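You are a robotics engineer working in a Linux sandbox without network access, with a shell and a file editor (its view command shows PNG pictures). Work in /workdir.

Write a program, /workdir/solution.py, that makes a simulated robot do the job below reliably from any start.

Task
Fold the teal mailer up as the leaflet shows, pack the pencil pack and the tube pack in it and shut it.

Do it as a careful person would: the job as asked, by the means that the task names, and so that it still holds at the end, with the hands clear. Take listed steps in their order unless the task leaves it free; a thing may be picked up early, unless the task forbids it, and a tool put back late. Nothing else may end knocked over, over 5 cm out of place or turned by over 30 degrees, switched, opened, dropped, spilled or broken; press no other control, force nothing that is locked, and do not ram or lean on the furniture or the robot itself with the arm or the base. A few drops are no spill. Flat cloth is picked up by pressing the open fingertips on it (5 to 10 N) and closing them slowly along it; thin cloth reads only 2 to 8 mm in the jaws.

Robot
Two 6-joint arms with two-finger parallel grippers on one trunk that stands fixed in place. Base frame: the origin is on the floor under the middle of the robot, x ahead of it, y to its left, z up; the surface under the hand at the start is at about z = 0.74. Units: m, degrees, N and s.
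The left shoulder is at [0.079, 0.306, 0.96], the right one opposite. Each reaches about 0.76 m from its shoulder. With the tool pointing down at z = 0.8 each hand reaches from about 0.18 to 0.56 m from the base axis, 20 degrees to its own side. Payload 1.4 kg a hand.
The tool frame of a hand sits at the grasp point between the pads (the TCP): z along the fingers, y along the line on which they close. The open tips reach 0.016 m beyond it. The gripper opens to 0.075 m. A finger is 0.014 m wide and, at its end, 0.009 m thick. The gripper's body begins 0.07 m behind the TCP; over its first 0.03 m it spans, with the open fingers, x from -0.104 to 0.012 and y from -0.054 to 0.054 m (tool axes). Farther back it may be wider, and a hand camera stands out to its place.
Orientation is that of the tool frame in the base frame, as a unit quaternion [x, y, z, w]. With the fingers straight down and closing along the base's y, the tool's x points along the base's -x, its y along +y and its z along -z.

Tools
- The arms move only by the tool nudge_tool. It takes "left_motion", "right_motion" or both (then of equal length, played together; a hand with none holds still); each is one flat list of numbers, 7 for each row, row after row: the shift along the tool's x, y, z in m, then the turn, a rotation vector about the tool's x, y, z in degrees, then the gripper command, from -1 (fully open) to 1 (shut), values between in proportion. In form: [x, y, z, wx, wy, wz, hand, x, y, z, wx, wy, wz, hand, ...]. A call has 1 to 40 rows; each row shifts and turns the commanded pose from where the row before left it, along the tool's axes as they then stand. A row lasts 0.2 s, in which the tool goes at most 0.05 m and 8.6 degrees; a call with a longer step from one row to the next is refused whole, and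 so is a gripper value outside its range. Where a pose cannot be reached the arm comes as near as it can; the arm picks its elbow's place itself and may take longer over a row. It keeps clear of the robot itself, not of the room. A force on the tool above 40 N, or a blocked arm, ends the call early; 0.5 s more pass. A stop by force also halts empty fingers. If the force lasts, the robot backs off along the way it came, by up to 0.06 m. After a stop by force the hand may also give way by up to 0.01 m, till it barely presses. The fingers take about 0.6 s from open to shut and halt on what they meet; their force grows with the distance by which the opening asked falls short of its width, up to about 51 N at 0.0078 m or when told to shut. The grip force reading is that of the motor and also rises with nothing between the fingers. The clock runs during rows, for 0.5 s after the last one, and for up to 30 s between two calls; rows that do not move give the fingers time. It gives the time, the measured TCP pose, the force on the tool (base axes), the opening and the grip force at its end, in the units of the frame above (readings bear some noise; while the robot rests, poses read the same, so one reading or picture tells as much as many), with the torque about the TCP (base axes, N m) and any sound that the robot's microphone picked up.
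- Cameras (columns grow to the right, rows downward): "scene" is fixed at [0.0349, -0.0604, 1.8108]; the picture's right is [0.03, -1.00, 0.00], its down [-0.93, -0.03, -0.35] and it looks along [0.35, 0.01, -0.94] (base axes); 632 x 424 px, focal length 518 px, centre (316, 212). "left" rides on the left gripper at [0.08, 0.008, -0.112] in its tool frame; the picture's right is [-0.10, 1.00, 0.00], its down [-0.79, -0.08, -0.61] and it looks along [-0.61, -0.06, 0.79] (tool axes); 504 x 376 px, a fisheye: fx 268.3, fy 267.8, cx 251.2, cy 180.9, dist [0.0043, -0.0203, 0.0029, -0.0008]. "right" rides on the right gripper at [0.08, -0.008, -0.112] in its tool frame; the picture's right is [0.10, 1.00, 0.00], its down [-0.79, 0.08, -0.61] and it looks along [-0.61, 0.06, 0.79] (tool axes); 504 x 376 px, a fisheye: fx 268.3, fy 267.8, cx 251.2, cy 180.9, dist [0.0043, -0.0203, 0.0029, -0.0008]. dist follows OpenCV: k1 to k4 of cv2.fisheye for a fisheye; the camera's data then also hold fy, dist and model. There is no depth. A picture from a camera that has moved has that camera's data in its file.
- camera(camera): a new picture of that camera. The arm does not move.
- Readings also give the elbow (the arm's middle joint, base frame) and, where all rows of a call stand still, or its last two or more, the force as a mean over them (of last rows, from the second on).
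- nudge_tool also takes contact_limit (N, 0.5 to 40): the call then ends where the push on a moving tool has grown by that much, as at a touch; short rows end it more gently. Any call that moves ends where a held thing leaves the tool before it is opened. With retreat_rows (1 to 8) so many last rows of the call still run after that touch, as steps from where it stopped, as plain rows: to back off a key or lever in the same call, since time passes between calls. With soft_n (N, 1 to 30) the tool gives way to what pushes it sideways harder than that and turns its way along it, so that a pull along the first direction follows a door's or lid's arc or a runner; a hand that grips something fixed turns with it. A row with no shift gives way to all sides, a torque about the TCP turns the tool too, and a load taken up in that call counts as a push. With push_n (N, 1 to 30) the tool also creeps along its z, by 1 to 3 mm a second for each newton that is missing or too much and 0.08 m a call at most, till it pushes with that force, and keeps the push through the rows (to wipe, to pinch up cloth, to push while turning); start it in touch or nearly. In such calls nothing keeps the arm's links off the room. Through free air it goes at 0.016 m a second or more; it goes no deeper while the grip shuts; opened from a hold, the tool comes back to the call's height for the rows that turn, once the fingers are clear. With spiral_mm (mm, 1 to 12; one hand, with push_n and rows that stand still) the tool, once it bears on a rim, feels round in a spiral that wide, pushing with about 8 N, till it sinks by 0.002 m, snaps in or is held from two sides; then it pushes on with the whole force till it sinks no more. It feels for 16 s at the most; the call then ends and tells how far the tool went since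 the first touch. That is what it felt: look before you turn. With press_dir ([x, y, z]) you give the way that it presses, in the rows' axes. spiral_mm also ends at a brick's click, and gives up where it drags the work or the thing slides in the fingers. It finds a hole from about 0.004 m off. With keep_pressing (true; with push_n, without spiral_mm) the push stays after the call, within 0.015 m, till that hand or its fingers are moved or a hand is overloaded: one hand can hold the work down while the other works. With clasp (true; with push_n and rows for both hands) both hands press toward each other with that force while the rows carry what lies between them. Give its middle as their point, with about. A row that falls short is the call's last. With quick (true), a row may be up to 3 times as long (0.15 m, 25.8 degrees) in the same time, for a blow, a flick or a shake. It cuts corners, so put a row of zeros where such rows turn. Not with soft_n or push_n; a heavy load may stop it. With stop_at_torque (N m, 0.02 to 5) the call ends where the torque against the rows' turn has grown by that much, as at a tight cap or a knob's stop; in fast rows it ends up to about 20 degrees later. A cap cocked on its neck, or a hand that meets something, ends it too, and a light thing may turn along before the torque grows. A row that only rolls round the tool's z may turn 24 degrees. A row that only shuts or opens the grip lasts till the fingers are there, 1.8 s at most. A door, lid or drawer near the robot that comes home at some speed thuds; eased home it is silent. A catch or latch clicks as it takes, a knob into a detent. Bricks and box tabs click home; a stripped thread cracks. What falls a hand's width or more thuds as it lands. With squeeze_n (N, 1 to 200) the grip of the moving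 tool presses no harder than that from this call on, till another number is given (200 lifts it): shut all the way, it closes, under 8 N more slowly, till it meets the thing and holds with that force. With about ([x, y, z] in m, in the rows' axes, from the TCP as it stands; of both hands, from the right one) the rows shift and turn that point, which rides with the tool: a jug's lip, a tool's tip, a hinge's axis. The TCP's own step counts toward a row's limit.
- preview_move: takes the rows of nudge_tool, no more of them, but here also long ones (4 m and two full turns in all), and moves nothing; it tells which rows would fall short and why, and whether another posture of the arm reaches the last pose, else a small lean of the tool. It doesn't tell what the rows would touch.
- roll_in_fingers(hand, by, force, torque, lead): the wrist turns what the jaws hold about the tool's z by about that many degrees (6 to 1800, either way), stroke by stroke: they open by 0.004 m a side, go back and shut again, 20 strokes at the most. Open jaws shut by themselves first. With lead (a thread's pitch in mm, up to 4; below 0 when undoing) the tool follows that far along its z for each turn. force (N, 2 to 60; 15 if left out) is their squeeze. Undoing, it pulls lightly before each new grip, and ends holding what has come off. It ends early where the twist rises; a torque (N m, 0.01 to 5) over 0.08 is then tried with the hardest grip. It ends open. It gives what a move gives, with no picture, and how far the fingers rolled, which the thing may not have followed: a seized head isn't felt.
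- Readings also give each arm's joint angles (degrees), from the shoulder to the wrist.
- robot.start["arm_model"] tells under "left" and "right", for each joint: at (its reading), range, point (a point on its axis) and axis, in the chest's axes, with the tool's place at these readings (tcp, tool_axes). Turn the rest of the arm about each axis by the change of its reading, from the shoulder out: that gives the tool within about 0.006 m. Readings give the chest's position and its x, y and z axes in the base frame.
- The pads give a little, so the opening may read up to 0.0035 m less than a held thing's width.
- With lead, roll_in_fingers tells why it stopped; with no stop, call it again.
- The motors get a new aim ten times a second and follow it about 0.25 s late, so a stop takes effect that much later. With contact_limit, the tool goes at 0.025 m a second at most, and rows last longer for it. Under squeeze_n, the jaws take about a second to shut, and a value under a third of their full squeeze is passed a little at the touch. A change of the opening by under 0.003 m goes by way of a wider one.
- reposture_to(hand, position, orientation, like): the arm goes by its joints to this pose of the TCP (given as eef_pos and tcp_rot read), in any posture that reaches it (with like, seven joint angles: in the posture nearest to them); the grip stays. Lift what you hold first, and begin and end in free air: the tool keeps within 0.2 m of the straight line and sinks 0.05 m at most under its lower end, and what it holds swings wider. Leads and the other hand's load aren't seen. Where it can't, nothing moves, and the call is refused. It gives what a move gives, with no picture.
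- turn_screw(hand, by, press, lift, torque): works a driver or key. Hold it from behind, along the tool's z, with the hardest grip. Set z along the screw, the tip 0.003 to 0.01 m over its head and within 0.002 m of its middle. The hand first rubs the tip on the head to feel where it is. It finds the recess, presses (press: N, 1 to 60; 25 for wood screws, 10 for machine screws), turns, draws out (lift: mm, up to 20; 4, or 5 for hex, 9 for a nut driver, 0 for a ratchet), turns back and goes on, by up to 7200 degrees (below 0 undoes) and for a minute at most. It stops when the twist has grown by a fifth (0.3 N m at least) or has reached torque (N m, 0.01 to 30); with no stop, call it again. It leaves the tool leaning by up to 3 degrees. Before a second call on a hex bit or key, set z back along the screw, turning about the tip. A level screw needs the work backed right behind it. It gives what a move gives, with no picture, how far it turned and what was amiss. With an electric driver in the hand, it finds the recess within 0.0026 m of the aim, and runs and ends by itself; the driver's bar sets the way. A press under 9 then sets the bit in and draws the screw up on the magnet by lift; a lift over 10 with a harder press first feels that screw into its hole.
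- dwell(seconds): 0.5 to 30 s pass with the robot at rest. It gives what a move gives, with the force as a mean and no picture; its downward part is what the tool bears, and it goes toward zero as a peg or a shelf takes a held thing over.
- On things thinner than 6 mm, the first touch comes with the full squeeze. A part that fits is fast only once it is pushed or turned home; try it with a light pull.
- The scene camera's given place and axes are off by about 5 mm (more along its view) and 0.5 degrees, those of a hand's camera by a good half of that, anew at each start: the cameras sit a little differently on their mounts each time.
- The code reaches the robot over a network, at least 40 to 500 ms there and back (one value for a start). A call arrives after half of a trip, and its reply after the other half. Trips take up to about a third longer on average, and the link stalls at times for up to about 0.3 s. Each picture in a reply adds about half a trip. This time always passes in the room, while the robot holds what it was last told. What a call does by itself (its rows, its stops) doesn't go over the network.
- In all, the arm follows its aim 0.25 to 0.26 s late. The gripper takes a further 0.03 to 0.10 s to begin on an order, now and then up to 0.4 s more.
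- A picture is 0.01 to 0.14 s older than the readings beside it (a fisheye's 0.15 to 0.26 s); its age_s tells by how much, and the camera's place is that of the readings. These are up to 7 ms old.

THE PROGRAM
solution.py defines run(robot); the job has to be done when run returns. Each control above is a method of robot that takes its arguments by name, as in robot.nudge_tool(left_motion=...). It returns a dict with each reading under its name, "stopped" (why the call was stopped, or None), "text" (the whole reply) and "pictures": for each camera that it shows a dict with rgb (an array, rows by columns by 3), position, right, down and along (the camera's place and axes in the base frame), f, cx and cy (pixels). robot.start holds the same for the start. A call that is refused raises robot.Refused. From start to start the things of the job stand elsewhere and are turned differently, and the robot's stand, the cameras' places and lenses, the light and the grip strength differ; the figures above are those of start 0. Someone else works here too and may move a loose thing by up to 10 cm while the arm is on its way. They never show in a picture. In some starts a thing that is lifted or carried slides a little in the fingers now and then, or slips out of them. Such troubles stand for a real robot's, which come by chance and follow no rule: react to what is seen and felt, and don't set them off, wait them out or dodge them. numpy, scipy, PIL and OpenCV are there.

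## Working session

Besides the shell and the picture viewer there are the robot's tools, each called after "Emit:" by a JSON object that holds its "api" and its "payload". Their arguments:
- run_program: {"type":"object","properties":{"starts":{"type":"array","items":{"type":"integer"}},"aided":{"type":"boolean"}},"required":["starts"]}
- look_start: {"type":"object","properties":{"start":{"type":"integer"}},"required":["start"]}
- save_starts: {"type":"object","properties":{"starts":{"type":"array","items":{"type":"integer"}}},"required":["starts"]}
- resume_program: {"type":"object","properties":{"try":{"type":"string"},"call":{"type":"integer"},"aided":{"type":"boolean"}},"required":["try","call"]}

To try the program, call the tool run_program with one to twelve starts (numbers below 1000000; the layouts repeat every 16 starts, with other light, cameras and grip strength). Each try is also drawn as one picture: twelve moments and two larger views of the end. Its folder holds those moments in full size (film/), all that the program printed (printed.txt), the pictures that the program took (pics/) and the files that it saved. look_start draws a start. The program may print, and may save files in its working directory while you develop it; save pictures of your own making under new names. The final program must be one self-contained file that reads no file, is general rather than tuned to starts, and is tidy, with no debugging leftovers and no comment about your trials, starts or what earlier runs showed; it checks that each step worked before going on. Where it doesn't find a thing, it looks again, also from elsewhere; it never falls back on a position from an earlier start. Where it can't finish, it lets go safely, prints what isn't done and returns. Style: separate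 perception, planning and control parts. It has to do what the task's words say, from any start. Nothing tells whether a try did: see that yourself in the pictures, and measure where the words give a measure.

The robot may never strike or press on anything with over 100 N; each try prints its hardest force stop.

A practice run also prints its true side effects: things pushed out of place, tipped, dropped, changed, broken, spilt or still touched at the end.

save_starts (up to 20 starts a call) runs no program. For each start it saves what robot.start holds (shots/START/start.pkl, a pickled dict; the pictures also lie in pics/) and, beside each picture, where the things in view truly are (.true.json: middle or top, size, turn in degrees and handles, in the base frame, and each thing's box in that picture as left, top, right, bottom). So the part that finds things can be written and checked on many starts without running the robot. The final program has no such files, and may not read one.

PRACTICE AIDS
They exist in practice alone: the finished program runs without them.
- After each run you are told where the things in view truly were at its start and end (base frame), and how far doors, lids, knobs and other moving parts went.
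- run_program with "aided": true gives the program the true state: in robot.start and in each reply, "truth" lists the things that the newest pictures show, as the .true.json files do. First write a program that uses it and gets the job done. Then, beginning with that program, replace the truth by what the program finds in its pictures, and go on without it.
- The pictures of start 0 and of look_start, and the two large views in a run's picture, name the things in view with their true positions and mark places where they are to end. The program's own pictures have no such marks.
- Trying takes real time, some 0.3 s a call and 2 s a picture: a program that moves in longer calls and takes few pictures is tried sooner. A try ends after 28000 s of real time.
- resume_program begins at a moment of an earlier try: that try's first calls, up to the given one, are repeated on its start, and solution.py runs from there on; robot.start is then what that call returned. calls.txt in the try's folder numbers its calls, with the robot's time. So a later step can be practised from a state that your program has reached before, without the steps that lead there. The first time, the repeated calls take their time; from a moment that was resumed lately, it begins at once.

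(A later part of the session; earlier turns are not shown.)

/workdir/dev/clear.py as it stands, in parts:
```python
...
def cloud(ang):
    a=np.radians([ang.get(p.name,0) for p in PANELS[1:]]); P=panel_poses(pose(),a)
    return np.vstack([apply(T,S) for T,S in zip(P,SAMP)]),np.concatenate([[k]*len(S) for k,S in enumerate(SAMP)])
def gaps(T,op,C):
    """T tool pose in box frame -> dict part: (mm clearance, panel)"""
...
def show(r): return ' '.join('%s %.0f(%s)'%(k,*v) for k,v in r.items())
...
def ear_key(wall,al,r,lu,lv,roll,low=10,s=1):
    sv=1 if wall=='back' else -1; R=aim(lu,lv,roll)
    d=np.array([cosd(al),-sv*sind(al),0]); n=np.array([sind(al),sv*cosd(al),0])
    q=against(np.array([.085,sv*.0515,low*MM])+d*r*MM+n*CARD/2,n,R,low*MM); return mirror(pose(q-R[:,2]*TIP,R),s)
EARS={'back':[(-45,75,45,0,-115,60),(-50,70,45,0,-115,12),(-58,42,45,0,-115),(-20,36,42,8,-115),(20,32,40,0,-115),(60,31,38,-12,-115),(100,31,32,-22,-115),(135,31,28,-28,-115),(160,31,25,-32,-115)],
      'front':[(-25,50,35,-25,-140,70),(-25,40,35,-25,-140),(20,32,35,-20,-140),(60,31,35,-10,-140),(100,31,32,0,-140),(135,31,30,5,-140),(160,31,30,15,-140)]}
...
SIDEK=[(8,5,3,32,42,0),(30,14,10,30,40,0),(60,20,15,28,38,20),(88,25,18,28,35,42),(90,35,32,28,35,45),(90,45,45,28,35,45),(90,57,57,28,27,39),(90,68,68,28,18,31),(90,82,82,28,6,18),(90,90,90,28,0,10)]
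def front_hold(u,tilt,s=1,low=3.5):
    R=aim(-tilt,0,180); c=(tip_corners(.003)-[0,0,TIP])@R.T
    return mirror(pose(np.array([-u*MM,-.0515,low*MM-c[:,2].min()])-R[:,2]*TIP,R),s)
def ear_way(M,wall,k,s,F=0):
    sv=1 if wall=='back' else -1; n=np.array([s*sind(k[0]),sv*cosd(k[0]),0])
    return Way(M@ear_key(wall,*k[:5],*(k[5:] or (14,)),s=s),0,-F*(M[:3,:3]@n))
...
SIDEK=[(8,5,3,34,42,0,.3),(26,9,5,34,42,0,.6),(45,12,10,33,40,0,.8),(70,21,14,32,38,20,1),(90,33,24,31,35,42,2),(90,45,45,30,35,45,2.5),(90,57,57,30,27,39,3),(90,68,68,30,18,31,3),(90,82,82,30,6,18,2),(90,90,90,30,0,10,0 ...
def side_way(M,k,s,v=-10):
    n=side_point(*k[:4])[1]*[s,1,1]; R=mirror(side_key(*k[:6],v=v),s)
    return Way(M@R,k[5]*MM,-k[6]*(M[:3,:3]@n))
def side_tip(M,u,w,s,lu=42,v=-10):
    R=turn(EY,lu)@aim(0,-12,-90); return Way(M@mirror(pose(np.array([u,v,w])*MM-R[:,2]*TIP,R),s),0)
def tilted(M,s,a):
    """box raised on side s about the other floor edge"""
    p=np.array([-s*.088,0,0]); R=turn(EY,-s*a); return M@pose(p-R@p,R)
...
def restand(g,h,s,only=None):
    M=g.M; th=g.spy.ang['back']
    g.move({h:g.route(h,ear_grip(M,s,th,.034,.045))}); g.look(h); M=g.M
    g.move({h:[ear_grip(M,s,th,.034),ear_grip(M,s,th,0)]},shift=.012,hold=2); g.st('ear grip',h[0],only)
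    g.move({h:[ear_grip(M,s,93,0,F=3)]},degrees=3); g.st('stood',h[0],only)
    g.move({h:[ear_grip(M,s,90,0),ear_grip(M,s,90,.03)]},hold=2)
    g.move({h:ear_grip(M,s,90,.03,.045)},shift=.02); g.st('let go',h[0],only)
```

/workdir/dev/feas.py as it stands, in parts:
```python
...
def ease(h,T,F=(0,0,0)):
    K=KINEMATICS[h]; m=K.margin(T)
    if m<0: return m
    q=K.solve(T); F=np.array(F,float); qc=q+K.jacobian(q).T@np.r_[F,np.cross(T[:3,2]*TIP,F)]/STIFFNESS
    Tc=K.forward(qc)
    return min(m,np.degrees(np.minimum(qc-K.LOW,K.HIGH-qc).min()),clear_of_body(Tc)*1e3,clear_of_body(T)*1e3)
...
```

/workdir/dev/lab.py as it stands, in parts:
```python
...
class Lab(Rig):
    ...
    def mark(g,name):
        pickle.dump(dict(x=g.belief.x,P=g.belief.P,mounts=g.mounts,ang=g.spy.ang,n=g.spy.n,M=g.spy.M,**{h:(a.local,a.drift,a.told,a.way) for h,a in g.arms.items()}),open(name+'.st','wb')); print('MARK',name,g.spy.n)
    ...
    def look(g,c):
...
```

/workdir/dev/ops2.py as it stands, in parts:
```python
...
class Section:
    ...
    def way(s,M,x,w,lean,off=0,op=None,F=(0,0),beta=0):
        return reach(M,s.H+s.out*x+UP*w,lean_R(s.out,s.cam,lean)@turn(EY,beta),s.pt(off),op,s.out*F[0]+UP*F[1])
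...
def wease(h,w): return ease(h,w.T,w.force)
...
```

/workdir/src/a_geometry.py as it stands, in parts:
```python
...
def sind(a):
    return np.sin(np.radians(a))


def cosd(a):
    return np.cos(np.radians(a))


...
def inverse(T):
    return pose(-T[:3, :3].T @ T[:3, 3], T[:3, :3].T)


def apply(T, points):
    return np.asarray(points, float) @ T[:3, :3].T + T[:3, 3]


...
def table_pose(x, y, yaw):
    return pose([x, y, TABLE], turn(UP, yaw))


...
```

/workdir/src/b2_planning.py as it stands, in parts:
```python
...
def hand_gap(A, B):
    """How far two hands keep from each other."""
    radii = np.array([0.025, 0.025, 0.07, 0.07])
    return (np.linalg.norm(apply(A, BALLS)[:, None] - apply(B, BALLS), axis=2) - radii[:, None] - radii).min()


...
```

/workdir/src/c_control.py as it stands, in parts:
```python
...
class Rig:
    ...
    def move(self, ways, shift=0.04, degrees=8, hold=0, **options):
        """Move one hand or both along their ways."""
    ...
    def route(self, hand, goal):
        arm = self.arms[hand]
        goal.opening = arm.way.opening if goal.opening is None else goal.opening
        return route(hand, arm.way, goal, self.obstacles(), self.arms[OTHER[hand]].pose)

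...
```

```bash
cd /workdir
cat >> dev/clear.py <<'EOF'
def ear_way2(M,wall,k,s,push=1.):
    sv=1 if wall=='back' else -1; al=k[0]; n=np.array([s*sind(al),sv*cosd(al),0]); d=np.array([s*cosd(al),-sv*sind(al),0])
    F=push*(.4*max(al,0)+12)/k[1]*1.15
    return Way(M@ear_key(wall,*k[:5],*(k[5:] or (14,)),s=s),0,M[:3,:3]@(F*(.45*d-n)))
def ear_stroke2(g,h,wall,s,only=None):
    K=EARS[wall]; M=g.M
    g.move({h:g.route(h,ear_way(M,wall,K[0],s))}); g.look(h); M=g.M
    n=3 if wall=='back' else 2
    g.move({h:[ear_way(M,wall,k,s) for k in K[1:n]]+[ear_way2(M,wall,k,s) for k in K[n:-2]]},shift=.012); g.st('mid',h[0],only)
    for k in K[-2:]: g.move({h:ear_way2(M,wall,k,s)},shift=.008); g.st('%s %d'%(wall,k[0]),h[0],only)
    g.move({h:[ear_way(M,wall,k,s) for k in (K[-2],K[-3],(60,36,*K[-3][2:5]),(60,55,*K[-3][2:5],70))]},shift=.015); g.st('off',h[0],only)
def roll_side(g,h,s,only=None):
    o=OTHER[h]; M=g.M
    g.move({h:g.route(h,side_tip(M,240,60,s))}); g.look(h); M=g.M; held=inverse(M)@g.arms[o].way.T
    g.move({h:side_tip(M,228,14,s)},shift=.015)
    g.move({o:[Way(M@held,0),Way(tilted(M,s,9)@held,0)]},degrees=3); g.st('tilt','lr',only)
    g.move({h:[side_tip(M,194,15,s),side_tip(M,188,22,s)]},shift=.012)
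    g.move({o:[Way(M@held,0),Way(M@held,0,-UP*10)]},degrees=3); g.st('down',h[0],only); g.mark('under%d'%s)
    g.move({h:[side_way(M,k,s) for k in SIDEK[1:6]]},shift=.012,degrees=4); g.st('over',h[0],only)
    g.move({h:[side_way(M,k,s) for k in SIDEK[6:-1]]},shift=.012,degrees=4); g.st('side',h[0],only)
    T=side_way(M,SIDEK[-1],s).T
    g.move({h:Way(T,0)},shift=.012,degrees=4,squeeze_n=20,hold=5); g.st('shut',h[0],only); g.mark('rolled%d'%s)
    g.move({h:Way(T,0,-UP*18)},hold=3,squeeze_n=6); g.st('slide',h[0],only)
    g.move({h:[Way(g.arms[h].pose,0),Way(g.arms[h].pose,.028)]},hold=3,squeeze_n=200); g.st('open','lr',only)
EOF
cat > solution.py <<'EOF'
import sys; sys.path.insert(0,'/workdir/dev')
from clear import *
def job(g):
    s=-1; h,o='left','right'; only=('ear-','outer-','top-','inner-','back')
    for wall in ('front','back'): ear_stroke2(g,h,wall,s,only)
    restand(g,h,s,only); g.mark('ears')
    roll_side(g,h,s,only); g.mark('side')
def run(robot): lab(robot,job,'/workdir/runs/050_start11/canon.st')
EOF
python3 - <<'EOF'
import sys; sys.path.insert(0,'/workdir/dev')
from clear import *
M=table_pose(.404,.003,-92)
for k in EARS['back']:
    w=ear_way2(M,'back',k,-1); T=inverse(M)@w.T
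    C=cloud({'front':90,'back':88,'lid':-45,'front ear-':88,'back ear-':180})
    m=C[1]!=INDEX['back ear-']
    print(k,f0(apply(T,[0,0,TIP])*1e3),w.force.round(1),'ease %.0f'%wease('left',w),show(gaps(T,0,(C[0][m],C[1][m]))))
for k in EARS['front']:
    w=ear_way2(M,'front',k,-1); T=inverse(M)@w.T
    C=cloud({'front':90,'back':83,'lid':-45,'front ear-':88,'back ear-':-42})
    m=C[1]!=INDEX['front ear-']
    print(k,f0(apply(T,[0,0,TIP])*1e3),w.force.round(1),'ease %.0f'%wease('left',w),show(gaps(T,0,(C[0][m],C[1][m]))))
EOF
```

```text
(-45, 75, 45, 0, -115, 60) [-131 112 67] [-0.1  0.2  0. ] ease 29 tip 15(wing-) finger 12(wing-) body 57(wing-) cam 85(wing-)
(-50, 70, 45, 0, -115, 14) [-122 112 21] [-0.1  0.2  0. ] ease 32 tip 14(table) finger 20(table) body 16(table) cam 47(wing-)
(-56, 43, 45, 0, -115, 12) [-101 92 19] [-0.   0.3  0. ] ease 43 tip 12(table) finger 7(wing-) body 2(wing-) cam 40(wing-)
(-20, 36, 42, 8, -115) [-115 75 21] [-0.3  0.3  0. ] ease 29 tip 14(table) finger 10(wing-) body 7(wing-) cam 45(wing-)
(20, 32, 40, 0, -115) [-118 49 21] [-0.8  0.1  0. ] ease 48 tip 7(outer-) finger 15(outer-) body 15(wing-) cam 53(wing-)
(60, 31, 38, -12, -115) [-110 30 20] [-1.2 -0.8  0. ] ease 51 tip 10(outer-) finger 16(outer-) body 20(wing-) cam 61(wing-)
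(100, 31, 32, -22, -115) [-89 19 20] [-0.6 -2.   0. ] ease 52 tip 8(floor) finger 13(front ear-) body 26(wing-) cam 58(front)
(135, 31, 28, -28, -115) [-70 23 20] [ 0.9 -2.5  0. ] ease 49 tip 5(front ear-) finger 4(front ear-) body 23(front ear-) cam 42(front)
(160, 31, 25, -32, -115) [-59 32 21] [ 2.1 -2.2  0. ] ease 49 tip 8(floor) finger -1(back) body 15(front ear-) cam 30(front)
(-25, 50, 35, -25, -140, 70) [-126 -83 76] [0.2 0.2 0. ] ease 21 tip 46(front) finger 54(front) body 86(table) cam 142(inner-)
(-25, 40, 35, -25, -140) [-117 -78 20] [0.3 0.3 0. ] ease 21 tip 14(table) finger 21(table) body 30(table) cam 94(inner-)
(20, 32, 35, -20, -140) [-119 -50 20] [0.8 0.  0. ] ease 33 tip 8(outer-) finger 16(outer-) body 30(table) cam 84(inner-)
(60, 31, 35, -10, -140) [-109 -29 20] [ 1.2 -0.9  0. ] ease 49 tip 7(outer-) finger 14(outer-) body 28(table) cam 74(inner-)
(100, 31, 32, 0, -140) [-89 -19 20] [ 0.4 -2.1  0. ] ease 55 tip 9(outer-) finger 15(front) body 27(wing-) cam 69(wing-)
(135, 31, 30, 5, -140) [-69 -23 19] [-1.  -2.5  0. ] ease 53 tip 9(outer-) finger 10(front) body 14(wing-) cam 57(wing-)
(165, 31, 28, 15, -140) [-58 -33 18] [-2.5 -1.9  0. ] ease 42 tip 7(front) finger 6(front) body 4(wing-) cam 50(back)
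```

```bash
cd /workdir; python3 - <<'EOF'
import sys; sys.path.insert(0,'/workdir/dev')
from clear import *
M=table_pose(.404,.003,-92); H=M@front_hold(58,25,-1)
for k in [(100,31,34,-15,-125),(100,31,36,-10,-135),(135,31,32,-18,-135),(135,31,34,-12,-145),(160,31,30,-22,-145),(160,31,32,-18,-155),(160,31,34,-14,-160),(165,31,32,-20,-150)]:
    w=ear_way2(M,'back',k,-1); T=inverse(M)@w.T
    C=cloud({'front':90,'back':88,'lid':-45,'front ear-':88,'back ear-':k[0]})
    m=C[1]!=INDEX['back ear-']; top=(C[1]==INDEX['back ear-'])&(C[0][:,2]>.035)
    print(k,f0(apply(T,[0,0,TIP])*1e3),'ease %.0f'%wease('left',w),'hg %.0f'%(hand_gap(w.T,H)*1e3),show(gaps(T,0,(C[0][m],C[1][m]))),'| own top %.0f'%gaps(T,0,(C[0][top],C[1][top]))['finger'][0])
for k in EARS['front'][3:]+[(165,31,30,8,-150),(165,31,32,8,-160),(165,31,30,12,-160)]:
    w=ear_way2(M,'front',k,-1); T=inverse(M)@w.T
    C=cloud({'front':90,'back':83,'lid':-45,'front ear-':k[0],'back ear-':-42})
    m=C[1]!=INDEX['front ear-']; top=(C[1]==INDEX['front ear-'])&(C[0][:,2]>.035)
    print(k,f0(apply(T,[0,0,TIP])*1e3),'ease %.0f'%wease('left',w),'hg %.0f'%(hand_gap(w.T,H)*1e3),show(gaps(T,0,(C[0][m],C[1][m]))),'| own top %.0f'%gaps(T,0,(C[0][top],C[1][top]))['finger'][0])
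EOF
```

```text
(100, 31, 34, -15, -125) [-89 19 20] ease 57 hg 85 tip 8(outer-) finger 13(front ear-) body 17(wing-) cam 64(wing-) | own top 8
(100, 31, 36, -10, -135) [-89 19 20] ease 53 hg 82 tip 8(outer-) finger 12(front ear-) body 15(wing-) cam 54(wing-) | own top 7
(135, 31, 32, -18, -135) [-69 24 20] ease 52 hg 49 tip 6(front ear-) finger 5(front ear-) body 11(wing-) cam 50(front) | own top 8
(135, 31, 34, -12, -145) [-69 23 20] ease 44 hg 49 tip 9(floor) finger 5(front ear-) body 8(wing-) cam 49(wing-) | own top 8
(160, 31, 30, -22, -145) [-59 31 20] ease 40 hg 24 tip 8(back) finger 4(back) body 12(wing-) cam 39(front) | own top 4
(160, 31, 32, -18, -155) [-59 32 20] ease 31 hg 27 tip 9(back) finger 6(back) body 9(wing-) cam 43(front) | own top 7
(160, 31, 34, -14, -160) [-59 32 20] ease 27 hg 35 tip 7(back) finger 6(back) body 6(wing-) cam 47(wing-) | own top 7
(165, 31, 32, -20, -150) [-58 33 20] ease 35 hg 26 tip 7(back) finger 3(back) body 9(wing-) cam 40(front) | own top 4
(60, 31, 35, -10, -140) [-109 -29 20] ease 49 hg 102 tip 7(outer-) finger 14(outer-) body 28(table) cam 74(inner-) | own top 9
(100, 31, 32, 0, -140) [-89 -19 20] ease 55 hg 76 tip 9(outer-) finger 15(front) body 27(wing-) cam 69(wing-) | own top 8
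(135, 31, 30, 5, -140) [-69 -23 19] ease 53 hg 53 tip 9(outer-) finger 10(front) body 14(wing-) cam 57(wing-) | own top 8
(165, 31, 28, 15, -140) [-58 -33 18] ease 42 hg 41 tip 7(front) finger 6(front) body 4(wing-) cam 50(back) | own top 6
(165, 31, 30, 8, -150) [-58 -32 19] ease 42 hg 37 tip 7(front) finger 3(front) body 20(back ear-) cam 61(back) | own top 3
(165, 31, 32, 8, -160) [-58 -32 18] ease 33 hg 37 tip 7(front) finger 3(front) body 20(inner-) cam 66(front) | own top 2
(165, 31, 30, 12, -160) [-58 -32 18] ease 34 hg 33 tip 7(front) finger 5(front) body 20(back) cam 63(back ear-) | own top 4
```

```bash
cd /workdir; cat >> dev/clear.py <<'EOF'
EARS['back'][-3:]=[(100,31,34,-15,-125),(135,31,31,-20,-135),(162,31,30,-21,-148)]
EARS['front'][-1]=(165,31,30,12,-150)
EOF
```

```text
(no output)
```

Emit:
{"api": "resume_program", "payload": {"try": "050_start11", "call": 77, "aided": true}}

```text
start 11: the program ran to its end; ended at 231 s after 29 calls; force stops 0; side effects: mailer is still touched; mailer front is still touched; mailer right front ear is still touched; mailer left inner is still touched; picture: runs/056_start11/film.png
truly, at the start (base frame, m): teal mailer middle [0.42, -0.096, 0.741], turned -115.0 degrees; pencil pack middle [0.562, 0.269, 0.748], turned -137.0 degrees; teal mailer inside top [0.424, -0.098, 0.743], turned -115.0 degrees; tube pack middle [0.618, -0.369, 0.748], turned 166.0 degrees; teal mailer right inner wall middle [0.343, -0.26, 0.741], turned to -0.0 degrees (shut 90.0, open 0.0); teal mailer right wall top middle [0.356, -0.232, 0.741], turned to -0.0 degrees (shut 90.0, open 0.0); teal mailer right outer wall middle [0.37, -0.202, 0.741], turned to -0.0 degrees (shut 90.0, open 0.0);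 teal mailer right back ear middle [0.446, -0.227, 0.741], turned to 0.0 degrees (shut 90.0, open 0.0); teal mailer right front ear middle [0.303, -0.159, 0.741], turned to -0.0 degrees (shut 90.0, open 0.0); teal mailer right lid wing middle [0.523, -0.253, 0.741], turned to 0.0 degrees (shut 90.0, open 0.0)
truly, at the end (base frame, m): teal mailer middle [0.403, -0.001, 0.742], turned -92.0 degrees; pencil pack middle [0.562, 0.269, 0.748], turned -137.0 degrees; teal mailer inside top [0.407, -0.001, 0.743], turned -92.0 degrees; tube pack middle [0.618, -0.369, 0.748], turned 166.0 degrees; teal mailer left wall top middle [0.406, 0.085, 0.8], turned to 89.0 degrees (shut 90.0, open 0.0); teal mailer left inner wall middle [0.406, 0.068, 0.776], turned to 61.2 degrees (shut 90.0, open 0.0); teal mailer left front ear middle [0.378, 0.085, 0.769], turned to 89.3 degrees (shut 90.0, open 0.0); teal mailer left outer wall middle [0.407, 0.088, 0.771], turned to 88.3 degrees (shut 90.0, open 0.0); teal mailer right front ear middle [0.347, -0.106, 0.769], turned to 0.4 degrees (shut 90.0, open 0.0); teal mailer front wall middle [0.352, 0.001, 0.77], turned to 90.4 degrees (shut 90.0, open 0.0); teal mailer right outer wall middle [0.398, -0.118, 0.742], turned to 0.8 degrees (shut 90.0, open 0.0); teal mailer left back ear middle [0.481, 0.093, 0.766], turned to -57.1 degrees (shut 90.0, open 0.0); teal mailer right wall top middle [0.397, -0.151, 0.742], turned to 1.3 degrees (shut 90.0, open 0.0); teal mailer back wall middle [0.458, -0.003, 0.77], turned to 82.0 degrees (shut 90.0, open 0.0); teal mailer left lid wing middle [0.513, 0.093, 0.818], turned to -0.3 degrees (shut 90.0, open 0.0); teal mailer right back ear middle [0.469, -0.105, 0.767], turned to -42.0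 degrees (shut 90.0, open 0.0)
truly, parts that move: teal mailer right inner wall turns from 90 (shut) to 0 (open) degrees: -0 at the start, -0 to 0.1 on the way, 0.1 at the end; teal mailer right wall top turns from 90 (shut) to 0 (open) degrees: -0 at the start, -0 to 4.3 on the way, 1.3 at the end; teal mailer right outer wall turns from 90 (shut) to 0 (open) degrees: -0 at the start, -1.5 to 2.9 on the way, 0.8 at the end; teal mailer right back ear turns from 90 (shut) to 0 (open) degrees: 0 at the start, -42.6 to 0 on the way, -42 at the end; teal mailer right front ear turns from 90 (shut) to 0 (open) degrees: -0 at the start, -2 to 0.4 on the way, 0.4 at the end; teal mailer right lid wing turns from 90 (shut) to 0 (open) degrees: 0 at the start, 0 to 1.4 on the way, 1.4 at the end; teal mailer tuck flap turns from 90 (shut) to 0 (open) degrees: 11 at the start, 11 to 11.3 on the way, 11.3 at the end; teal mailer lid turns from 90 (shut) to 0 (open) degrees: -42.2 at the start, -62.2 to -42.2 on the way, -60.7 at the end
1] back=82 back ear+=-42 back ear-=-42 front ear-=90 inner-=0 outer-=0 top-=0 |L[-122 -12 75] e[-1 -0 -1] F[0 -0 -0] w0 g34
   look left 186 0.76 local [3 -4 2] [ 0.4  0.  -0. ]
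86 mid t190 [399 2 -91] back=90 back ear+=-41 back ear-=-37 front ear-=90* inner-=0 outer-=1 top-=0 |L[-125 99 50] e[-33 77 31] F[-11 7 6] w0 g34
87 back 135 t191 [398 -4 -94] back=86 back ear+=-41 back ear-=-37 front ear-=90* inner-=0 outer-=1 top-=0 |L[-124 101 49] e[-45 78 30] F[-13 6 2] w0 g34
88 back 162 t192 [399 -5 -94] back=80 back ear+=-42 back ear-=-37 front ear-=90* inner-=0 outer-=1 top-=0 |L[-124 105 43] e[-53 73 23] F[-12 3 5] w0 g34
89 off t195 [398 -5 -94] back=87 back ear+=-42 back ear-=-37 front ear-=90 inner-=0 outer-=1 top-=0 |L[-135 9 77] e[-3 3 1] F[1 1 -1] w0 g34
   look left 156 0.83 local [1 0 -1] [ 0.1 -0.1 -0.2]
92 ear grip t202 [398 -5 -94] back=87 back ear+=-42* back ear-=-37 front ear-=90 inner-=0 outer-=1 top-=0 |L[-85 29 41] e[0 -1 -1] F[0 0 1] w0 g40
93 stood t203 [398 -4 -93] back=87 back ear+=-42 back ear-=-37 front ear-=89 inner-=0 outer-=1 top-=0 |L[-89 12 28] e[-6 -15 -12] F[1 2 -0] w0 g40
95 let go t206 [398 -4 -93] back=87 back ear+=-42 back ear-=-37 front ear-=89 inner-=0* outer-=1 top-=0 |L[-85 29 85] e[-1 0 -1] F[0 -1 -2] w30 g0
MARK ears 95
   look left 321 0.91 local [1 -5 1] [-0.  0.  0.]
99 tilt t214 [397 -4 -93]tilt7 back=87 back ear+=-42 back ear-=-37 front ear-=89 inner-=0 outer-=1 top-=0 |L[-228 -9 13] e[-0 -0 -1] F[0 0 0] w0 g39 |R[58 -48 15] e[6 -4 3] F[-0 -1 6] w2 g51
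101 down t217 [402 -1 -92] back=86 back ear+=-42 back ear-=-37 front ear-=89 inner-=8 outer-=14 top-=9 |L[-191 -11 19] e[-6 0 -3] F[-3 1 0] w0 g40
MARK under-1 101
102 over t221 [403 -1 -92] back=82 back ear+=-42 back ear-=-61 front ear-=90 inner-=10 outer-=90 top-=82 |L[-73 -14 50] e[-5 -0 -3] F[-1 0 4] w44 g0
103 side t224 [403 -1 -92] back=82 back ear+=-42 back ear-=-59 front ear-=89 inner-=64 outer-=89 top-=97 |L[-76 -13 36] e[1 0 5] F[0 -1 4] w18 g2
104 shut t226 [403 -1 -92] back=82 back ear+=-42 back ear-=-59 front ear-=89 inner-=64 outer-=89 top-=97 |L[-74 -15 37] e[8 -1 7] F[-2 -2 4] w17 g19
MARK rolled-1 104
105 slide t228 [403 -1 -92] back=82 back ear+=-42 back ear-=-59 front ear-=89 inner-=64 outer-=89 top-=97 |L[-74 -16 33] e[7 -3 3] F[-0 -0 20] w18 g9
106 open t231 [403 -1 -92] back=82 back ear+=-42 back ear-=-57 front ear-=89 inner-=61 outer-=88 top-=89 |L[-72 -15 36] e[3 1 3] F[-1 -2 1] w28 g0 |R[57 -52 5] e[4 -2 -1] F[1 -1 13] w2 g51
MARK side 106
```

```bash
cd /workdir; head -8 runs/056_start11/printed.txt | cut -c1-220
cat > tmp/dp.py <<'EOF'
import sys; sys.path.insert(0,'/workdir/dev')
from clear import *
import itertools
M=table_pose(.40,0,-90); H=M@front_hold(58,25,-1)
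def clouds(al):
    out=[]
    for b,l in ((88,-38),(81,-50)):
        C=cloud({'front':90,'back':b,'lid':l,'tuck':11,'front ear-':90,'back ear-':al,'back ear+':-42})
        keep=(C[0][:,0]<-.03)&((C[1]!=INDEX['back ear-'])|(C[0][:,2]>.045))&(C[0][:,2]>.006)
        out.append((C[0][keep],C[1][keep]))
    return (np.vstack([c[0] for c in out]),np.concatenate([c[1] for c in out]))
keys=[(-50,75,14),(-58,40,12),(-20,36,14),(20,33,14),(60,31,14),(100,31,14),(135,31,14),(162,31,14)]
grid=list(itertools.product(range(25,60,5),range(-30,20,8),range(-170,-85,12)))
S=[];D=[]
for al,r,low in keys:
    C=clouds(max(al,-42)); row=[];det=[]
    for lu,lv,roll in grid:
        T=ear_key('back',al,r,lu,lv,roll,low,-1); e=ease('left',M@T)
        if e<12: row.append(-50); det.append(None); continue
        G=gaps(T,0,C); hg=hand_gap(M@T,H)*1e3
        row.append(min(G['body'][0]-4,G['cam'][0]-10,G['finger'][0]*2+2,(e-8)*1.2,hg*.6)); det.append((e,hg,show(G)))
    S.append(np.array(row)); D.append(det)
Gd=np.array(grid,float); cost=np.linalg.norm((Gd[:,None]-Gd)*[1,1,.6],axis=2)
val=lambda s:-np.exp(-np.minimum(s,25)/6)*40
V=val(S[0]);B=[]
for s in S[1:]:
    t=V[:,None]-.006*cost**2; B.append(t.argmax(0)); V=t.max(0)+val(s)
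i=V.argmax(); path=[i]
for b in B[::-1]: i=b[i]; path.append(i)
for k,i,s,d in zip(keys,path[::-1],S,D): print(k,grid[i],'%.0f (best %.0f)'%(s[i],s.max()),'ease %.0f hg %.0f %s'%d[i])
EOF
python3 tmp/dp.py
```

```text
   look left 204 0.91 local [0 -3 -1] [0.3 0.3 0.1]
80 mid t173 [402 4 -91] back=82 back ear+=-42 back ear-=-42 front ear-=103 inner-=0 outer-=0 top-=0 |L[-88 -24 19] e[2 -2 -0] F[-3 -3 -0] w0 g34
81 front 135 t175 [402 4 -91] back=82 back ear+=-42 back ear-=-42 front ear-=142 inner-=0 outer-=0 top-=0 |L[-65 -27 22] e[5 -1 3] F[-1 1 1] w0 g34
82 front 165 t176 [402 5 -91] back=82 back ear+=-42 back ear-=-42 front ear-=172 inner-=0 outer-=0 top-=0 |L[-56 -41 19] e[2 -6 1] F[-2 -1 1] w0 g34
83 off t179 [402 5 -91] back=82 back ear+=-42 back ear-=-42 front ear-=90 inner-=0 outer-=0 top-=0 |L[-122 -12 75] e[-1 -0 -1] F[0 -0 -0] w0 g34
   look left 186 0.76 local [3 -4 2] [ 0.4  0.  -0. ]
86 mid t190 [399 2 -91] back=90 back ear+=-41 back ear-=-37 front ear-=90* inner-=0 outer-=1 top-=0 |L[-125 99 50] e[-33 77 31] F[-11 7 6] w0 g34
87 back 135 t191 [398 -4 -94] back=86 back ear+=-41 back ear-=-37 front ear-=90* inner-=0 outer-=1 top-=0 |L[-124 101 49] e[-45 78 30] F[-13 6 2] w0 g34
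(-50, 75, 14) (50, -22, -98) 23 (best 23) ease 42 hg 174 tip 14(table) finger 19(table) body 27(wing-) cam 44(table)
(-58, 40, 12) (55, -30, -98) 8 (best 8) ease 41 hg 141 tip 8(back ear-) finger 3(back ear-) body 12(table) cam 18(table)
(-20, 36, 14) (55, -22, -98) 15 (best 16) ease 37 hg 142 tip 8(back ear-) finger 7(back ear-) body 19(table) cam 37(table)
(20, 33, 14) (55, -22, -98) 14 (best 15) ease 37 hg 135 tip 8(back ear-) finger 6(back ear-) body 19(table) cam 37(table)
(60, 31, 14) (50, -22, -98) 22 (best 23) ease 44 hg 118 tip 12(back ear-) finger 10(back ear-) body 27(table) cam 44(table)
(100, 31, 14) (45, -30, -110) 23 (best 28) ease 40 hg 97 tip 12(front ear-) finger 12(front ear-) body 27(table) cam 48(table)
(135, 31, 14) (45, -30, -122) 18 (best 18) ease 42 hg 84 tip 8(front ear-) finger 8(front ear-) body 24(wing-) cam 45(front)
(162, 31, 14) (45, -30, -134) 7 (best 8) ease 44 hg 64 tip 7(back) finger 3(back) body 14(table) cam 34(front)
```

```bash
cd /workdir; sed -e "s/'front ear-':90,'back ear-':al/'front ear-':al,'back ear-':-42/; s/INDEX\['back ear-'\]/INDEX['front ear-']/; s/ear_key('back'/ear_key('front'/; s/^keys=.*/keys=[(-25,40,14),(20,33,14),(60,31,14),(100,31,14),(135,31,14),(162,31,14)]/; s/max(al,-42)/max(al,-2)/; s/range(-30,20,8)/range(-30,30,8)/" tmp/dp.py > tmp/dp2.py; python3 tmp/dp2.py
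```

```text
(-25, 40, 14) (35, -14, -134) 25 (best 33) ease 29 hg 110 tip 14(table) finger 17(front ear-) body 34(table) cam 94(front ear-)
(20, 33, 14) (35, -14, -134) 24 (best 27) ease 36 hg 111 tip 14(front ear-) finger 11(front ear-) body 34(table) cam 92(front ear-)
(60, 31, 14) (35, -14, -146) 21 (best 31) ease 40 hg 99 tip 13(front ear-) finger 9(front ear-) body 25(table) cam 90(front ear-)
(100, 31, 14) (30, -6, -158) 22 (best 29) ease 32 hg 56 tip 10(front ear-) finger 10(front ear-) body 34(table) cam 76(wing-)
(135, 31, 14) (35, 2, -158) 19 (best 19) ease 32 hg 55 tip 13(front ear-) finger 8(front) body 23(table) cam 67(wing-)
(162, 31, 14) (35, 10, -158) 12 (best 12) ease 33 hg 47 tip 8(front) finger 5(front) body 21(back ear-) cam 60(back ear-)
```

```bash
cd /workdir; cat >> dev/clear.py <<'EOF'
EARS={'back':[(-48,78,48,-20,-100,55),(-50,72,50,-22,-100),(-58,40,52,-24,-100,13),(-20,36,52,-22,-100),(20,33,52,-22,-100),(60,31,50,-22,-102),(100,31,45,-28,-110),(135,31,45,-28,-122),(162,31,42,-28,-136)],
      'front':[(-25,50,35,-16,-134,70),(-25,40,35,-14,-134),(20,33,35,-14,-136),(60,31,35,-12,-144),(100,31,33,-5,-152),(135,31,35,3,-154),(162,31,35,10,-154)]}
SIDEK=[(8,5,3,38,42,0,.3),(26,14,6,38,42,0,.6),(45,20,9,38,40,0,.8),(72,25,10,37,38,20,1),(90,42,15,35,35,42,1.5),(90,72,20,32,32,50,2),(90,85,37,34,18,45,2.5),(90,88,57,38,2,36,2.5),(90,86,71,41,-8,33,2),(90,80,100,42,-8,15.5,0),(90,85,95,42,0,9.7,0)]
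def roll_side(g,h,s,only=None):
    o=OTHER[h]; M=g.M
    g.move({h:g.route(h,side_tip(M,240,60,s))}); g.look(h); M=g.M; held=inverse(M)@g.arms[o].way.T
    g.move({h:side_tip(M,228,14,s)},shift=.015)
    g.move({o:[Way(M@held,0),Way(tilted(M,s,9)@held,0)]},degrees=3); g.st('tilt','lr',only)
    g.move({h:[side_tip(M,196,15,s),side_tip(M,190,22,s)]},shift=.012)
    g.move({o:[Way(M@held,0),Way(M@held,0,-UP*10)]},degrees=3); g.st('down',h[0],only); g.mark('under%d'%s)
    finish_side(g,h,s,only)
def finish_side(g,h,s,only=None):
    M=g.M
    g.move({h:[side_way(M,k,s) for k in SIDEK[1:6]]},shift=.012,degrees=4); g.st('over',h[0],only)
    g.move({h:[side_way(M,k,s) for k in SIDEK[6:-2]]},shift=.012,degrees=4); g.st('side',h[0],only)
    T=side_way(M,SIDEK[-2],s).T
    g.move({h:Way(T,0)},shift=.012,degrees=4,squeeze_n=22,hold=5); g.st('shut',h[0],only); g.mark('rolled%d'%s)
    T=side_way(M,SIDEK[-1],s).T
    g.move({h:Way(T,0,-UP*3)},degrees=3,hold=3,squeeze_n=8); g.st('upright',h[0],only)
    g.move({h:[Way(T,0),Way(T,.028)]},hold=3,squeeze_n=200); g.st('open','lr',only)
EOF
python3 - <<'EOF'
import sys; sys.path.insert(0,'/workdir/dev')
from clear import *
M=table_pose(.404,.003,-92); H=M@front_hold(58,25,-1)
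for k in SIDEK:
    w=side_way(M,k,-1); T=inverse(M)@w.T
    print(k,f0(apply(T,[0,0,TIP])*1e3),'ease %.0f hg %.0f'%(wease('left',w),hand_gap(w.T,H)*1e3),show(gaps(T,k[5]*MM,cloud({'front':90,'back':87,'lid':-42,'front ear-':90,'back ear-':90,'outer-':k[0],'top-':k[1],'inner-':k[2]}))))
EOF
```

```text
(8, 5, 3, 38, 42, 0, 0.3) [-195 -10 15] ease 45 hg 185 tip -4(inner-) finger -2(inner-) body 39(table) cam 64(table)
(26, 14, 6, 38, 42, 0, 0.6) [-179 -10 52] ease 46 hg 158 tip -1(inner-) finger -3(inner-) body 59(inner-) cam 87(inner-)
(45, 20, 9, 38, 40, 0, 0.8) [-150 -10 80] ease 49 hg 124 tip 3(inner-) finger 4(inner-) body 61(inner-) cam 89(inner-)
(72, 25, 10, 37, 38, 20, 1) [-110 -10 88] ease 53 hg 84 tip 1(inner-) finger 6(inner-) body 67(inner-) cam 95(inner-)
(90, 42, 15, 35, 35, 42, 1.5) [-72 -10 73] ease 59 hg 52 tip -1(top-) finger 5(top-) body 47(wing-) cam 99(wing-)
(90, 72, 20, 32, 32, 50, 2) [-71 -10 49] ease 58 hg 59 tip -1(inner-) finger 7(inner-) body 28(wing-) cam 86(outer-)
(90, 85, 37, 34, 18, 45, 2.5) [-73 -10 37] ease 64 hg 41 tip 1(inner-) finger 6(inner-) body 25(wing-) cam 78(outer-)
(90, 88, 57, 38, 2, 36, 2.5) [-76 -10 29] ease 56 hg 15 tip 3(inner-) finger 3(inner-) body 28(wing-) cam 73(outer-)
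(90, 86, 71, 41, -8, 33, 2) [-80 -10 25] ease 48 hg 1 tip 1(inner-) finger 3(top-) body 21(lid) cam 59(front)
(90, 80, 100, 42, -8, 15.5, 0) [-88 -10 20] ease 51 hg 6 tip 0(inner-) finger 0(outer-) body 18(lid) cam 54(front)
(90, 85, 95, 42, 0, 9.7, 0) [-85 -10 18] ease 58 hg 18 tip 0(inner-) finger 0(inner-) body 22(lid) cam 63(outer-)
```

Emit:
{"api": "resume_program", "payload": {"try": "050_start11", "call": 77, "aided": true}}

```text
start 11: the program ran to its end; ended at 232 s after 29 calls; force stops 0; side effects: mailer front is still touched; mailer right front ear is still touched; picture: runs/057_start11/film.png
truly, at the start (base frame, m): teal mailer middle [0.42, -0.096, 0.741], turned -115.0 degrees; pencil pack middle [0.562, 0.269, 0.748], turned -137.0 degrees; teal mailer inside top [0.424, -0.098, 0.743], turned -115.0 degrees; tube pack middle [0.618, -0.369, 0.748], turned 166.0 degrees; teal mailer right inner wall middle [0.343, -0.26, 0.741], turned to -0.0 degrees (shut 90.0, open 0.0); teal mailer right wall top middle [0.356, -0.232, 0.741], turned to -0.0 degrees (shut 90.0, open 0.0); teal mailer right outer wall middle [0.37, -0.202, 0.741], turned to -0.0 degrees (shut 90.0, open 0.0); teal mailer right back ear middle [0.446, -0.227, 0.741], turned to 0.0 degrees (shut 90.0, open 0.0); teal mailer right front ear middle [0.303, -0.159, 0.741], turned to -0.0 degrees (shut 90.0, open 0.0); teal mailer right lid wing middle [0.523, -0.253, 0.741], turned to 0.0 degrees (shut 90.0, open 0.0)
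truly, at the end (base frame, m): teal mailer middle [0.405, 0.004, 0.742], turned -91.0 degrees; pencil pack middle [0.562, 0.269, 0.748], turned -137.0 degrees; teal mailer inside top [0.409, 0.004, 0.744], turned -91.0 degrees; tube pack middle [0.618, -0.369, 0.748], turned 166.0 degrees; teal mailer left outer wall middle [0.406, 0.092, 0.771], turned to 89.6 degrees (shut 90.0, open 0.0); teal mailer left inner wall middle [0.406, 0.085, 0.773], turned to 98.1 degrees (shut 90.0, open 0.0); teal mailer left front ear middle [0.378, 0.089, 0.769], turned to 89.4 degrees (shut 90.0, open 0.0); teal mailer left wall top middle [0.406, 0.089, 0.801], turned to 81.1 degrees (shut 90.0, open 0.0); teal mailer right front ear middle [0.35, -0.102, 0.769], turned to -0.3 degrees (shut 90.0, open 0.0); teal mailer front wall middle [0.353, 0.005, 0.77], turned to 90.3 degrees (shut 90.0, open 0.0); teal mailer right outer wall middle [0.402, -0.114, 0.743], turned to 0.9 degrees (shut 90.0, open 0.0); teal mailer left back ear middle [0.481, 0.101, 0.767], turned to -49.6 degrees (shut 90.0, open 0.0); teal mailer right wall top middle [0.401, -0.146, 0.743], turned to 1.2 degrees (shut 90.0, open 0.0); teal mailer back wall middle [0.462, 0.002, 0.772], turned to 78.3 degrees (shut 90.0, open 0.0); teal mailer left lid wing middle [0.515, 0.099, 0.82], turned to -1.3 degrees (shut 90.0, open 0.0); teal mailer right back ear middle [0.473, -0.1, 0.767], turned to -39.8 degrees (shut 90.0, open 0.0)
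truly, parts that move: teal mailer right inner wall turns from 90 (shut) to 0 (open) degrees: -0 at the start, -0 to 0.4 on the way, 0.4 at the end; teal mailer right wall top turns from 90 (shut) to 0 (open) degrees: -0 at the start, -0 to 4.9 on the way, 1.2 at the end; teal mailer right outer wall turns from 90 (shut) to 0 (open) degrees: -0 at the start, -0 to 2.9 on the way, 0.9 at the end; teal mailer right back ear turns from 90 (shut) to 0 (open) degrees: 0 at the start, -42.4 to 0 on the way, -39.8 at the end; teal mailer right front ear turns from 90 (shut) to 0 (open) degrees: -0 at the start, -1.8 to -0 on the way, -0.3 at the end; teal mailer right lid wing turns from 90 (shut) to 0 (open) degrees: 0 at the start, 0 to 1.1 on the way, 1.1 at the end; teal mailer front wall turns from 90 (shut) to 0 (open) degrees: 89.6 at the start, 89.5 to 90.8 on the way, 90.3 at the end; teal mailer back wall turns from 90 (shut) to 0 (open) degrees: 82.2 at the start, 76.2 to 85.6 on the way, 78.3 at the end
r-=88 inner-=0 outer-=0 top-=0 |L[-123 -13 75] e[-1 -1 -1] F[0 -0 -0] w0 g34
   look left 161 0.84 local [1 -4 2] [0.1 0.2 0.1]
86 mid t190 [401 5 -90] back=86 back ear+=-41 back ear-=-37 front ear-=88 inner-=0 outer-=1 top-=0 |L[-81 15 21] e[6 -7 -0] F[-1 1 -1] w0 g34
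87 back 135 t191 [401 5 -90] back=84 back ear+=-41* back ear-=-37 front ear-=88 inner-=0 outer-=1 top-=0 |L[-61 29 26] e[7 3 5] F[-2 -1 0] w0 g34
88 back 162 t192 [403 4 -92]tilt1 back=76 back ear+=-41* back ear-=-37 front ear-=88 inner-=0 outer-=1 top-=0 |L[-57 36 30] e[4 5 9] F[-2 -5 3] w0 g34
89 off t195 [403 4 -91]tilt1 back=77 back ear+=-42 back ear-=-37 front ear-=88 inner-=0 outer-=1 top-=0 |L[-124 9 76] e[-1 1 -1] F[1 1 -1] w0 g34
   look left 157 0.86 local [2 -0 -1] [0.2 0.1 0. ]
92 ear grip t202 [403 4 -91]tilt1 back=77 back ear+=-42* back ear-=-37 front ear-=88 inner-=0 outer-=1 top-=0 |L[-85 36 44] e[-0 -1 -2] F[0 -1 -0] w0 g39
93 stood t204 [403 4 -91]tilt1 back=78 back ear+=-42 back ear-=-37 front ear-=88 inner-=0 outer-=1 top-=0 |L[-91 10 28] e[-6 -16 -12] F[1 3 0] w0 g40
95 let go t207 [403 4 -91]tilt1 back=78 back ear+=-42 back ear-=-37 front ear-=88 inner-=0* outer-=1 top-=0 |L[-87 27 85] e[-2 -1 -2] F[-0 -0 -1] w30 g0
MARK ears 95
   look left 323 0.91 local [1 -5 1] [-0.   0.3 -0. ]
99 tilt t215 [403 3 -91]tilt8 back=81 back ear+=-41 back ear-=-37 front ear-=88 inner-=0 outer-=1 top-=0 |L[-230 -11 12] e[-1 -1 -2] F[-0 -1 1] w0 g40 |R[58 -49 17] e[1 2 6] F[-1 0 4] w2 g51
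101 down t219 [404 3 -91] back=81 back ear+=-40 back ear-=-37 front ear-=88 inner-=7 outer-=13 top-=7 |L[-193 -13 19] e[-2 -2 -3] F[-2 1 -1] w0 g39
MARK under-1 101
102 over t223 [405 3 -91]tilt1 back=79 back ear+=-40 back ear-=-50 front ear-=90 inner-=11 outer-=90 top-=81 |L[-71 -12 49] e[0 -1 0] F[-1 -3 3] w50 g0
103 side t226 [405 3 -91]tilt1 back=80 back ear+=-40 back ear-=-50 front ear-=89 inner-=62 outer-=89 top-=98 |L[-79 -12 28] e[1 -1 2] F[-0 -2 1] w34 g0
104 shut t228 [405 4 -91]tilt1 back=78 back ear+=-40 back ear-=-50 front ear-=90 inner-=109 outer-=90 top-=71 |L[-79 -10 27] e[7 1 7] F[1 1 5] w11 g20
MARK rolled-1 104
   EXTRA {'heard': 'click'}
105 upright t230 [405 4 -91]tilt1 back=78 back ear+=-40 back ear-=-50 front ear-=90 inner-=99 outer-=90 top-=81 |L[-78 -9 23] e[6 2 4] F[3 1 4] w10 g9
106 open t232 [405 4 -91]tilt1 back=78 back ear+=-40 back ear-=-50 front ear-=89 inner-=98 outer-=90 top-=81 |L[-81 -8 23] e[3 3 5] F[1 0 0] w28 g0 |R[58 -53 6] e[1 1 -1] F[1 -0 11] w2 g51
MARK side 106
```

```bash
cd /workdir
cat > tmp/dp3.py <<'EOF'
import sys; sys.path.insert(0,'/workdir/dev')
from clear import *
import itertools
def best(al,r,low,ear,lid,yaw,grid,x=.40):
    M=table_pose(x,0,yaw); H=M@front_hold(58,25,-1); out=[]
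    Cs=[cloud({'front':90,'back':b,'lid':l,'tuck':11,'front ear-':90,'back ear-':ear,'back ear+':-42}) for b,l in ((88,lid+4),(82,lid-4))]
    P=np.vstack([c[0] for c in Cs]); I=np.concatenate([c[1] for c in Cs]); own=I==INDEX['back ear-']
    k=(P[:,0]<-.03)&~own&(P[:,2]>.006); C=(P[k],I[k]); n=len(Cs[0][0]); k=own&(P[:,2]>.036)&(np.arange(len(P))<n); O=(P[k],I[k])
    for lu,lv,roll in grid:
        T=ear_key('back',al,r,lu,lv,roll,low,-1); e=ease('left',M@T)
        if e<12: continue
        G=gaps(T,0,C); hg=hand_gap(M@T,H)*1e3; o=gaps(T,0,O)['finger'][0]
        out.append((min(G['body'][0]-4,G['cam'][0]-10,G['finger'][0]*1.5+2,(e-8)*1.2,hg*.6,o*3+8),(lu,lv,roll),'ease %.0f hg %.0f own %.0f %s'%(e,hg,o,show(G))))
    return sorted(out,reverse=True)[:2]
grid=list(itertools.product(range(25,62,6),range(-32,30,8),range(-174,-85,14)))
for lid in (-45,-28,-12):
    for key in ((-44,28,12,-42),(20,31,14,20),(100,31,14,100),(162,31,14,162)):
        for b in best(*key,lid,-90,grid)[:1]: print(lid,key,'%.0f'%b[0],*b[1:])
EOF
time python3 tmp/dp3.py
```

```text
-45 (-44, 28, 12, -42) 7 (37, -32, -146) ease 41 hg 72 own -0 tip 12(table) finger 10(wing-) body 16(table) cam 32(front)
-45 (20, 31, 14, 20) 20 (55, 0, -90) ease 33 hg 135 own 4 tip 14(table) finger 19(table) body 24(wing-) cam 61(wing-)
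-45 (100, 31, 14, 100) 25 (43, -24, -118) ease 45 hg 97 own 8 tip 14(table) finger 16(front ear-) body 30(wing-) cam 63(front)
-45 (162, 31, 14, 162) 7 (31, -24, -160) ease 22 hg 19 own 9 tip 8(back) finger 6(front ear-) body 11(front ear-) cam 40(front)
-28 (-44, 28, 12, -42) 6 (37, -32, -146) ease 41 hg 72 own -0 tip 12(table) finger 9(wing-) body 10(wing-) cam 32(front)
-28 (20, 31, 14, 20) 18 (55, 0, -90) ease 33 hg 135 own 4 tip 14(table) finger 19(table) body 22(wing-) cam 61(wing-)
-28 (100, 31, 14, 100) 22 (37, -32, -132) ease 37 hg 83 own 8 tip 13(front ear-) finger 13(front ear-) body 31(wing-) cam 54(front)
-28 (162, 31, 14, 162) 5 (43, -32, -132) ease 42 hg 62 own 3 tip 8(back) finger 2(back) body 10(wing-) cam 32(front)
-12 (-44, 28, 12, -42) 4 (55, -32, -118) ease 41 hg 131 own -1 tip 12(table) finger 15(back) body 9(table) cam 45(table)
-12 (20, 31, 14, 20) 18 (55, 0, -90) ease 33 hg 135 own 4 tip 14(table) finger 19(table) body 22(wing-) cam 61(wing-)
-12 (100, 31, 14, 100) 18 (37, -32, -132) ease 37 hg 83 own 8 tip 13(front ear-) finger 13(front ear-) body 22(wing-) cam 54(front)
-12 (162, 31, 14, 162) 2 (49, -32, -132) ease 39 hg 74 own 4 tip 8(back) finger 3(back) body 6(wing-) cam 34(front)
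real	0m11.789s
user	0m11.667s
sys	0m0.152s
```

```bash
cd /workdir; sed -i '/^for lid in/,$d' tmp/dp3.py; cat >> tmp/dp3.py <<'EOF'
for lid in (-45,-28):
  for lv in (-16,-8,0,8,16):
    grid=list(itertools.product(range(28,64,4),[lv],range(-174,-70,10)))
    for key in ((-56,36,12,-42),):
        for b in best(*key,lid,-90,grid)[:1]: print(lid,key,'%.0f'%b[0],*b[1:])
EOF
python3 tmp/dp3.py; ls runs/057_start11/film runs/057_start11/*.png
```

```text
-45 (-56, 36, 12, -42) -3 (36, -16, -144) ease 48 hg 84 own -4 tip 12(table) finger -2(wing-) body 1(wing-) cam 37(wing-)
-45 (-56, 36, 12, -42) -2 (44, -8, -144) ease 46 hg 114 own -3 tip 12(table) finger 2(wing-) body 3(table) cam 38(wing-)
-45 (-56, 36, 12, -42) -3 (56, 0, -104) ease 32 hg 139 own -4 tip 12(table) finger 13(wing-) body 4(table) cam 48(wing-)
-45 (-56, 36, 12, -42) 3 (56, 8, -84) ease 31 hg 140 own -2 tip 12(table) finger 13(wing-) body 8(wing-) cam 47(wing-)
-45 (-56, 36, 12, -42) 3 (36, 16, -164) ease 22 hg 139 own -2 tip 12(table) finger 7(table) body 7(wing-) cam 14(tuck)
-28 (-56, 36, 12, -42) -4 (36, -16, -144) ease 48 hg 84 own -4 tip 12(table) finger -0(wing-) body -0(wing-) cam 27(wing-)
-28 (-56, 36, 12, -42) -2 (44, -8, -144) ease 46 hg 114 own -3 tip 12(table) finger 9(wing-) body 3(table) cam 27(wing-)
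-28 (-56, 36, 12, -42) -3 (56, 0, -104) ease 32 hg 139 own -4 tip 12(table) finger 16(wing-) body 4(table) cam 45(wing-)
-28 (-56, 36, 12, -42) 3 (56, 8, -84) ease 31 hg 140 own -2 tip 12(table) finger 18(table) body 8(wing-) cam 46(wing-)
-28 (-56, 36, 12, -42) 2 (32, 16, -144) ease 16 hg 124 own -2 tip 12(table) finger 14(table) body 12(wing-) cam 12(wing-)
runs/057_start11/film.png
runs/057_start11/v079.png
runs/057_start11/v085.png
runs/057_start11/v091.png
runs/057_start11/v097.png

runs/057_start11/film:
00_164s.png
01_173s.png
02_173s.png
03_185s.png
04_195s.png
05_195s.png
06_206s.png
07_206s.png
08_219s.png
09_230s.png
10_230s.png
11_232s.png
```

View /workdir/runs/057_start11/v085.png

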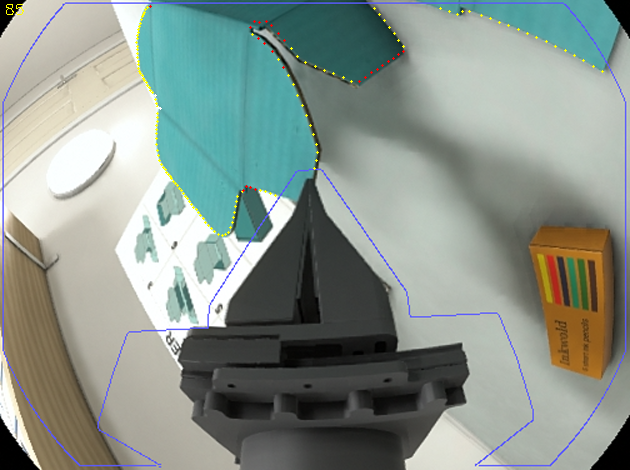

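```bash
cd /workdir; sed -i '/^for lid in/,$d' tmp/dp3.py; cat >> tmp/dp3.py <<'EOF'
for lid in (-45,-25):
  for low in (12,18,24):
    grid=list(itertools.product(range(52,68,3),(0,6,12,18),range(-100,-68,5)))
    for key in ((-58,34,low,-42),):
        for b in best(*key,lid,-90,grid)[:1]: print(lid,key,'%.0f'%b[0],*b[1:])
EOF
sed -i 's/o\*3+8/o*3+24/' tmp/dp3.py; python3 tmp/dp3.py
```

```text
-45 (-58, 34, 12, -42) 8 (61, 6, -80) ease 27 hg 138 own -5 tip 12(table) finger 16(wing-) body 12(wing-) cam 46(table)
-45 (-58, 34, 18, -42) 11 (61, 0, -90) ease 27 hg 135 own -4 tip 18(table) finger 14(wing-) body 15(wing-) cam 52(wing-)
-45 (-58, 34, 24, -42) 14 (64, 12, -70) ease 23 hg 134 own -2 tip 13(back) finger 10(wing-) body 18(table) cam 42(table)
-25 (-58, 34, 12, -42) 9 (61, 6, -80) ease 27 hg 138 own -5 tip 12(table) finger 17(table) body 13(table) cam 46(table)
-25 (-58, 34, 18, -42) 9 (61, 0, -90) ease 27 hg 135 own -4 tip 18(table) finger 18(back) body 13(wing-) cam 51(wing-)
-25 (-58, 34, 24, -42) 14 (64, 12, -70) ease 23 hg 134 own -2 tip 13(back) finger 17(back) body 18(table) cam 42(table)
```

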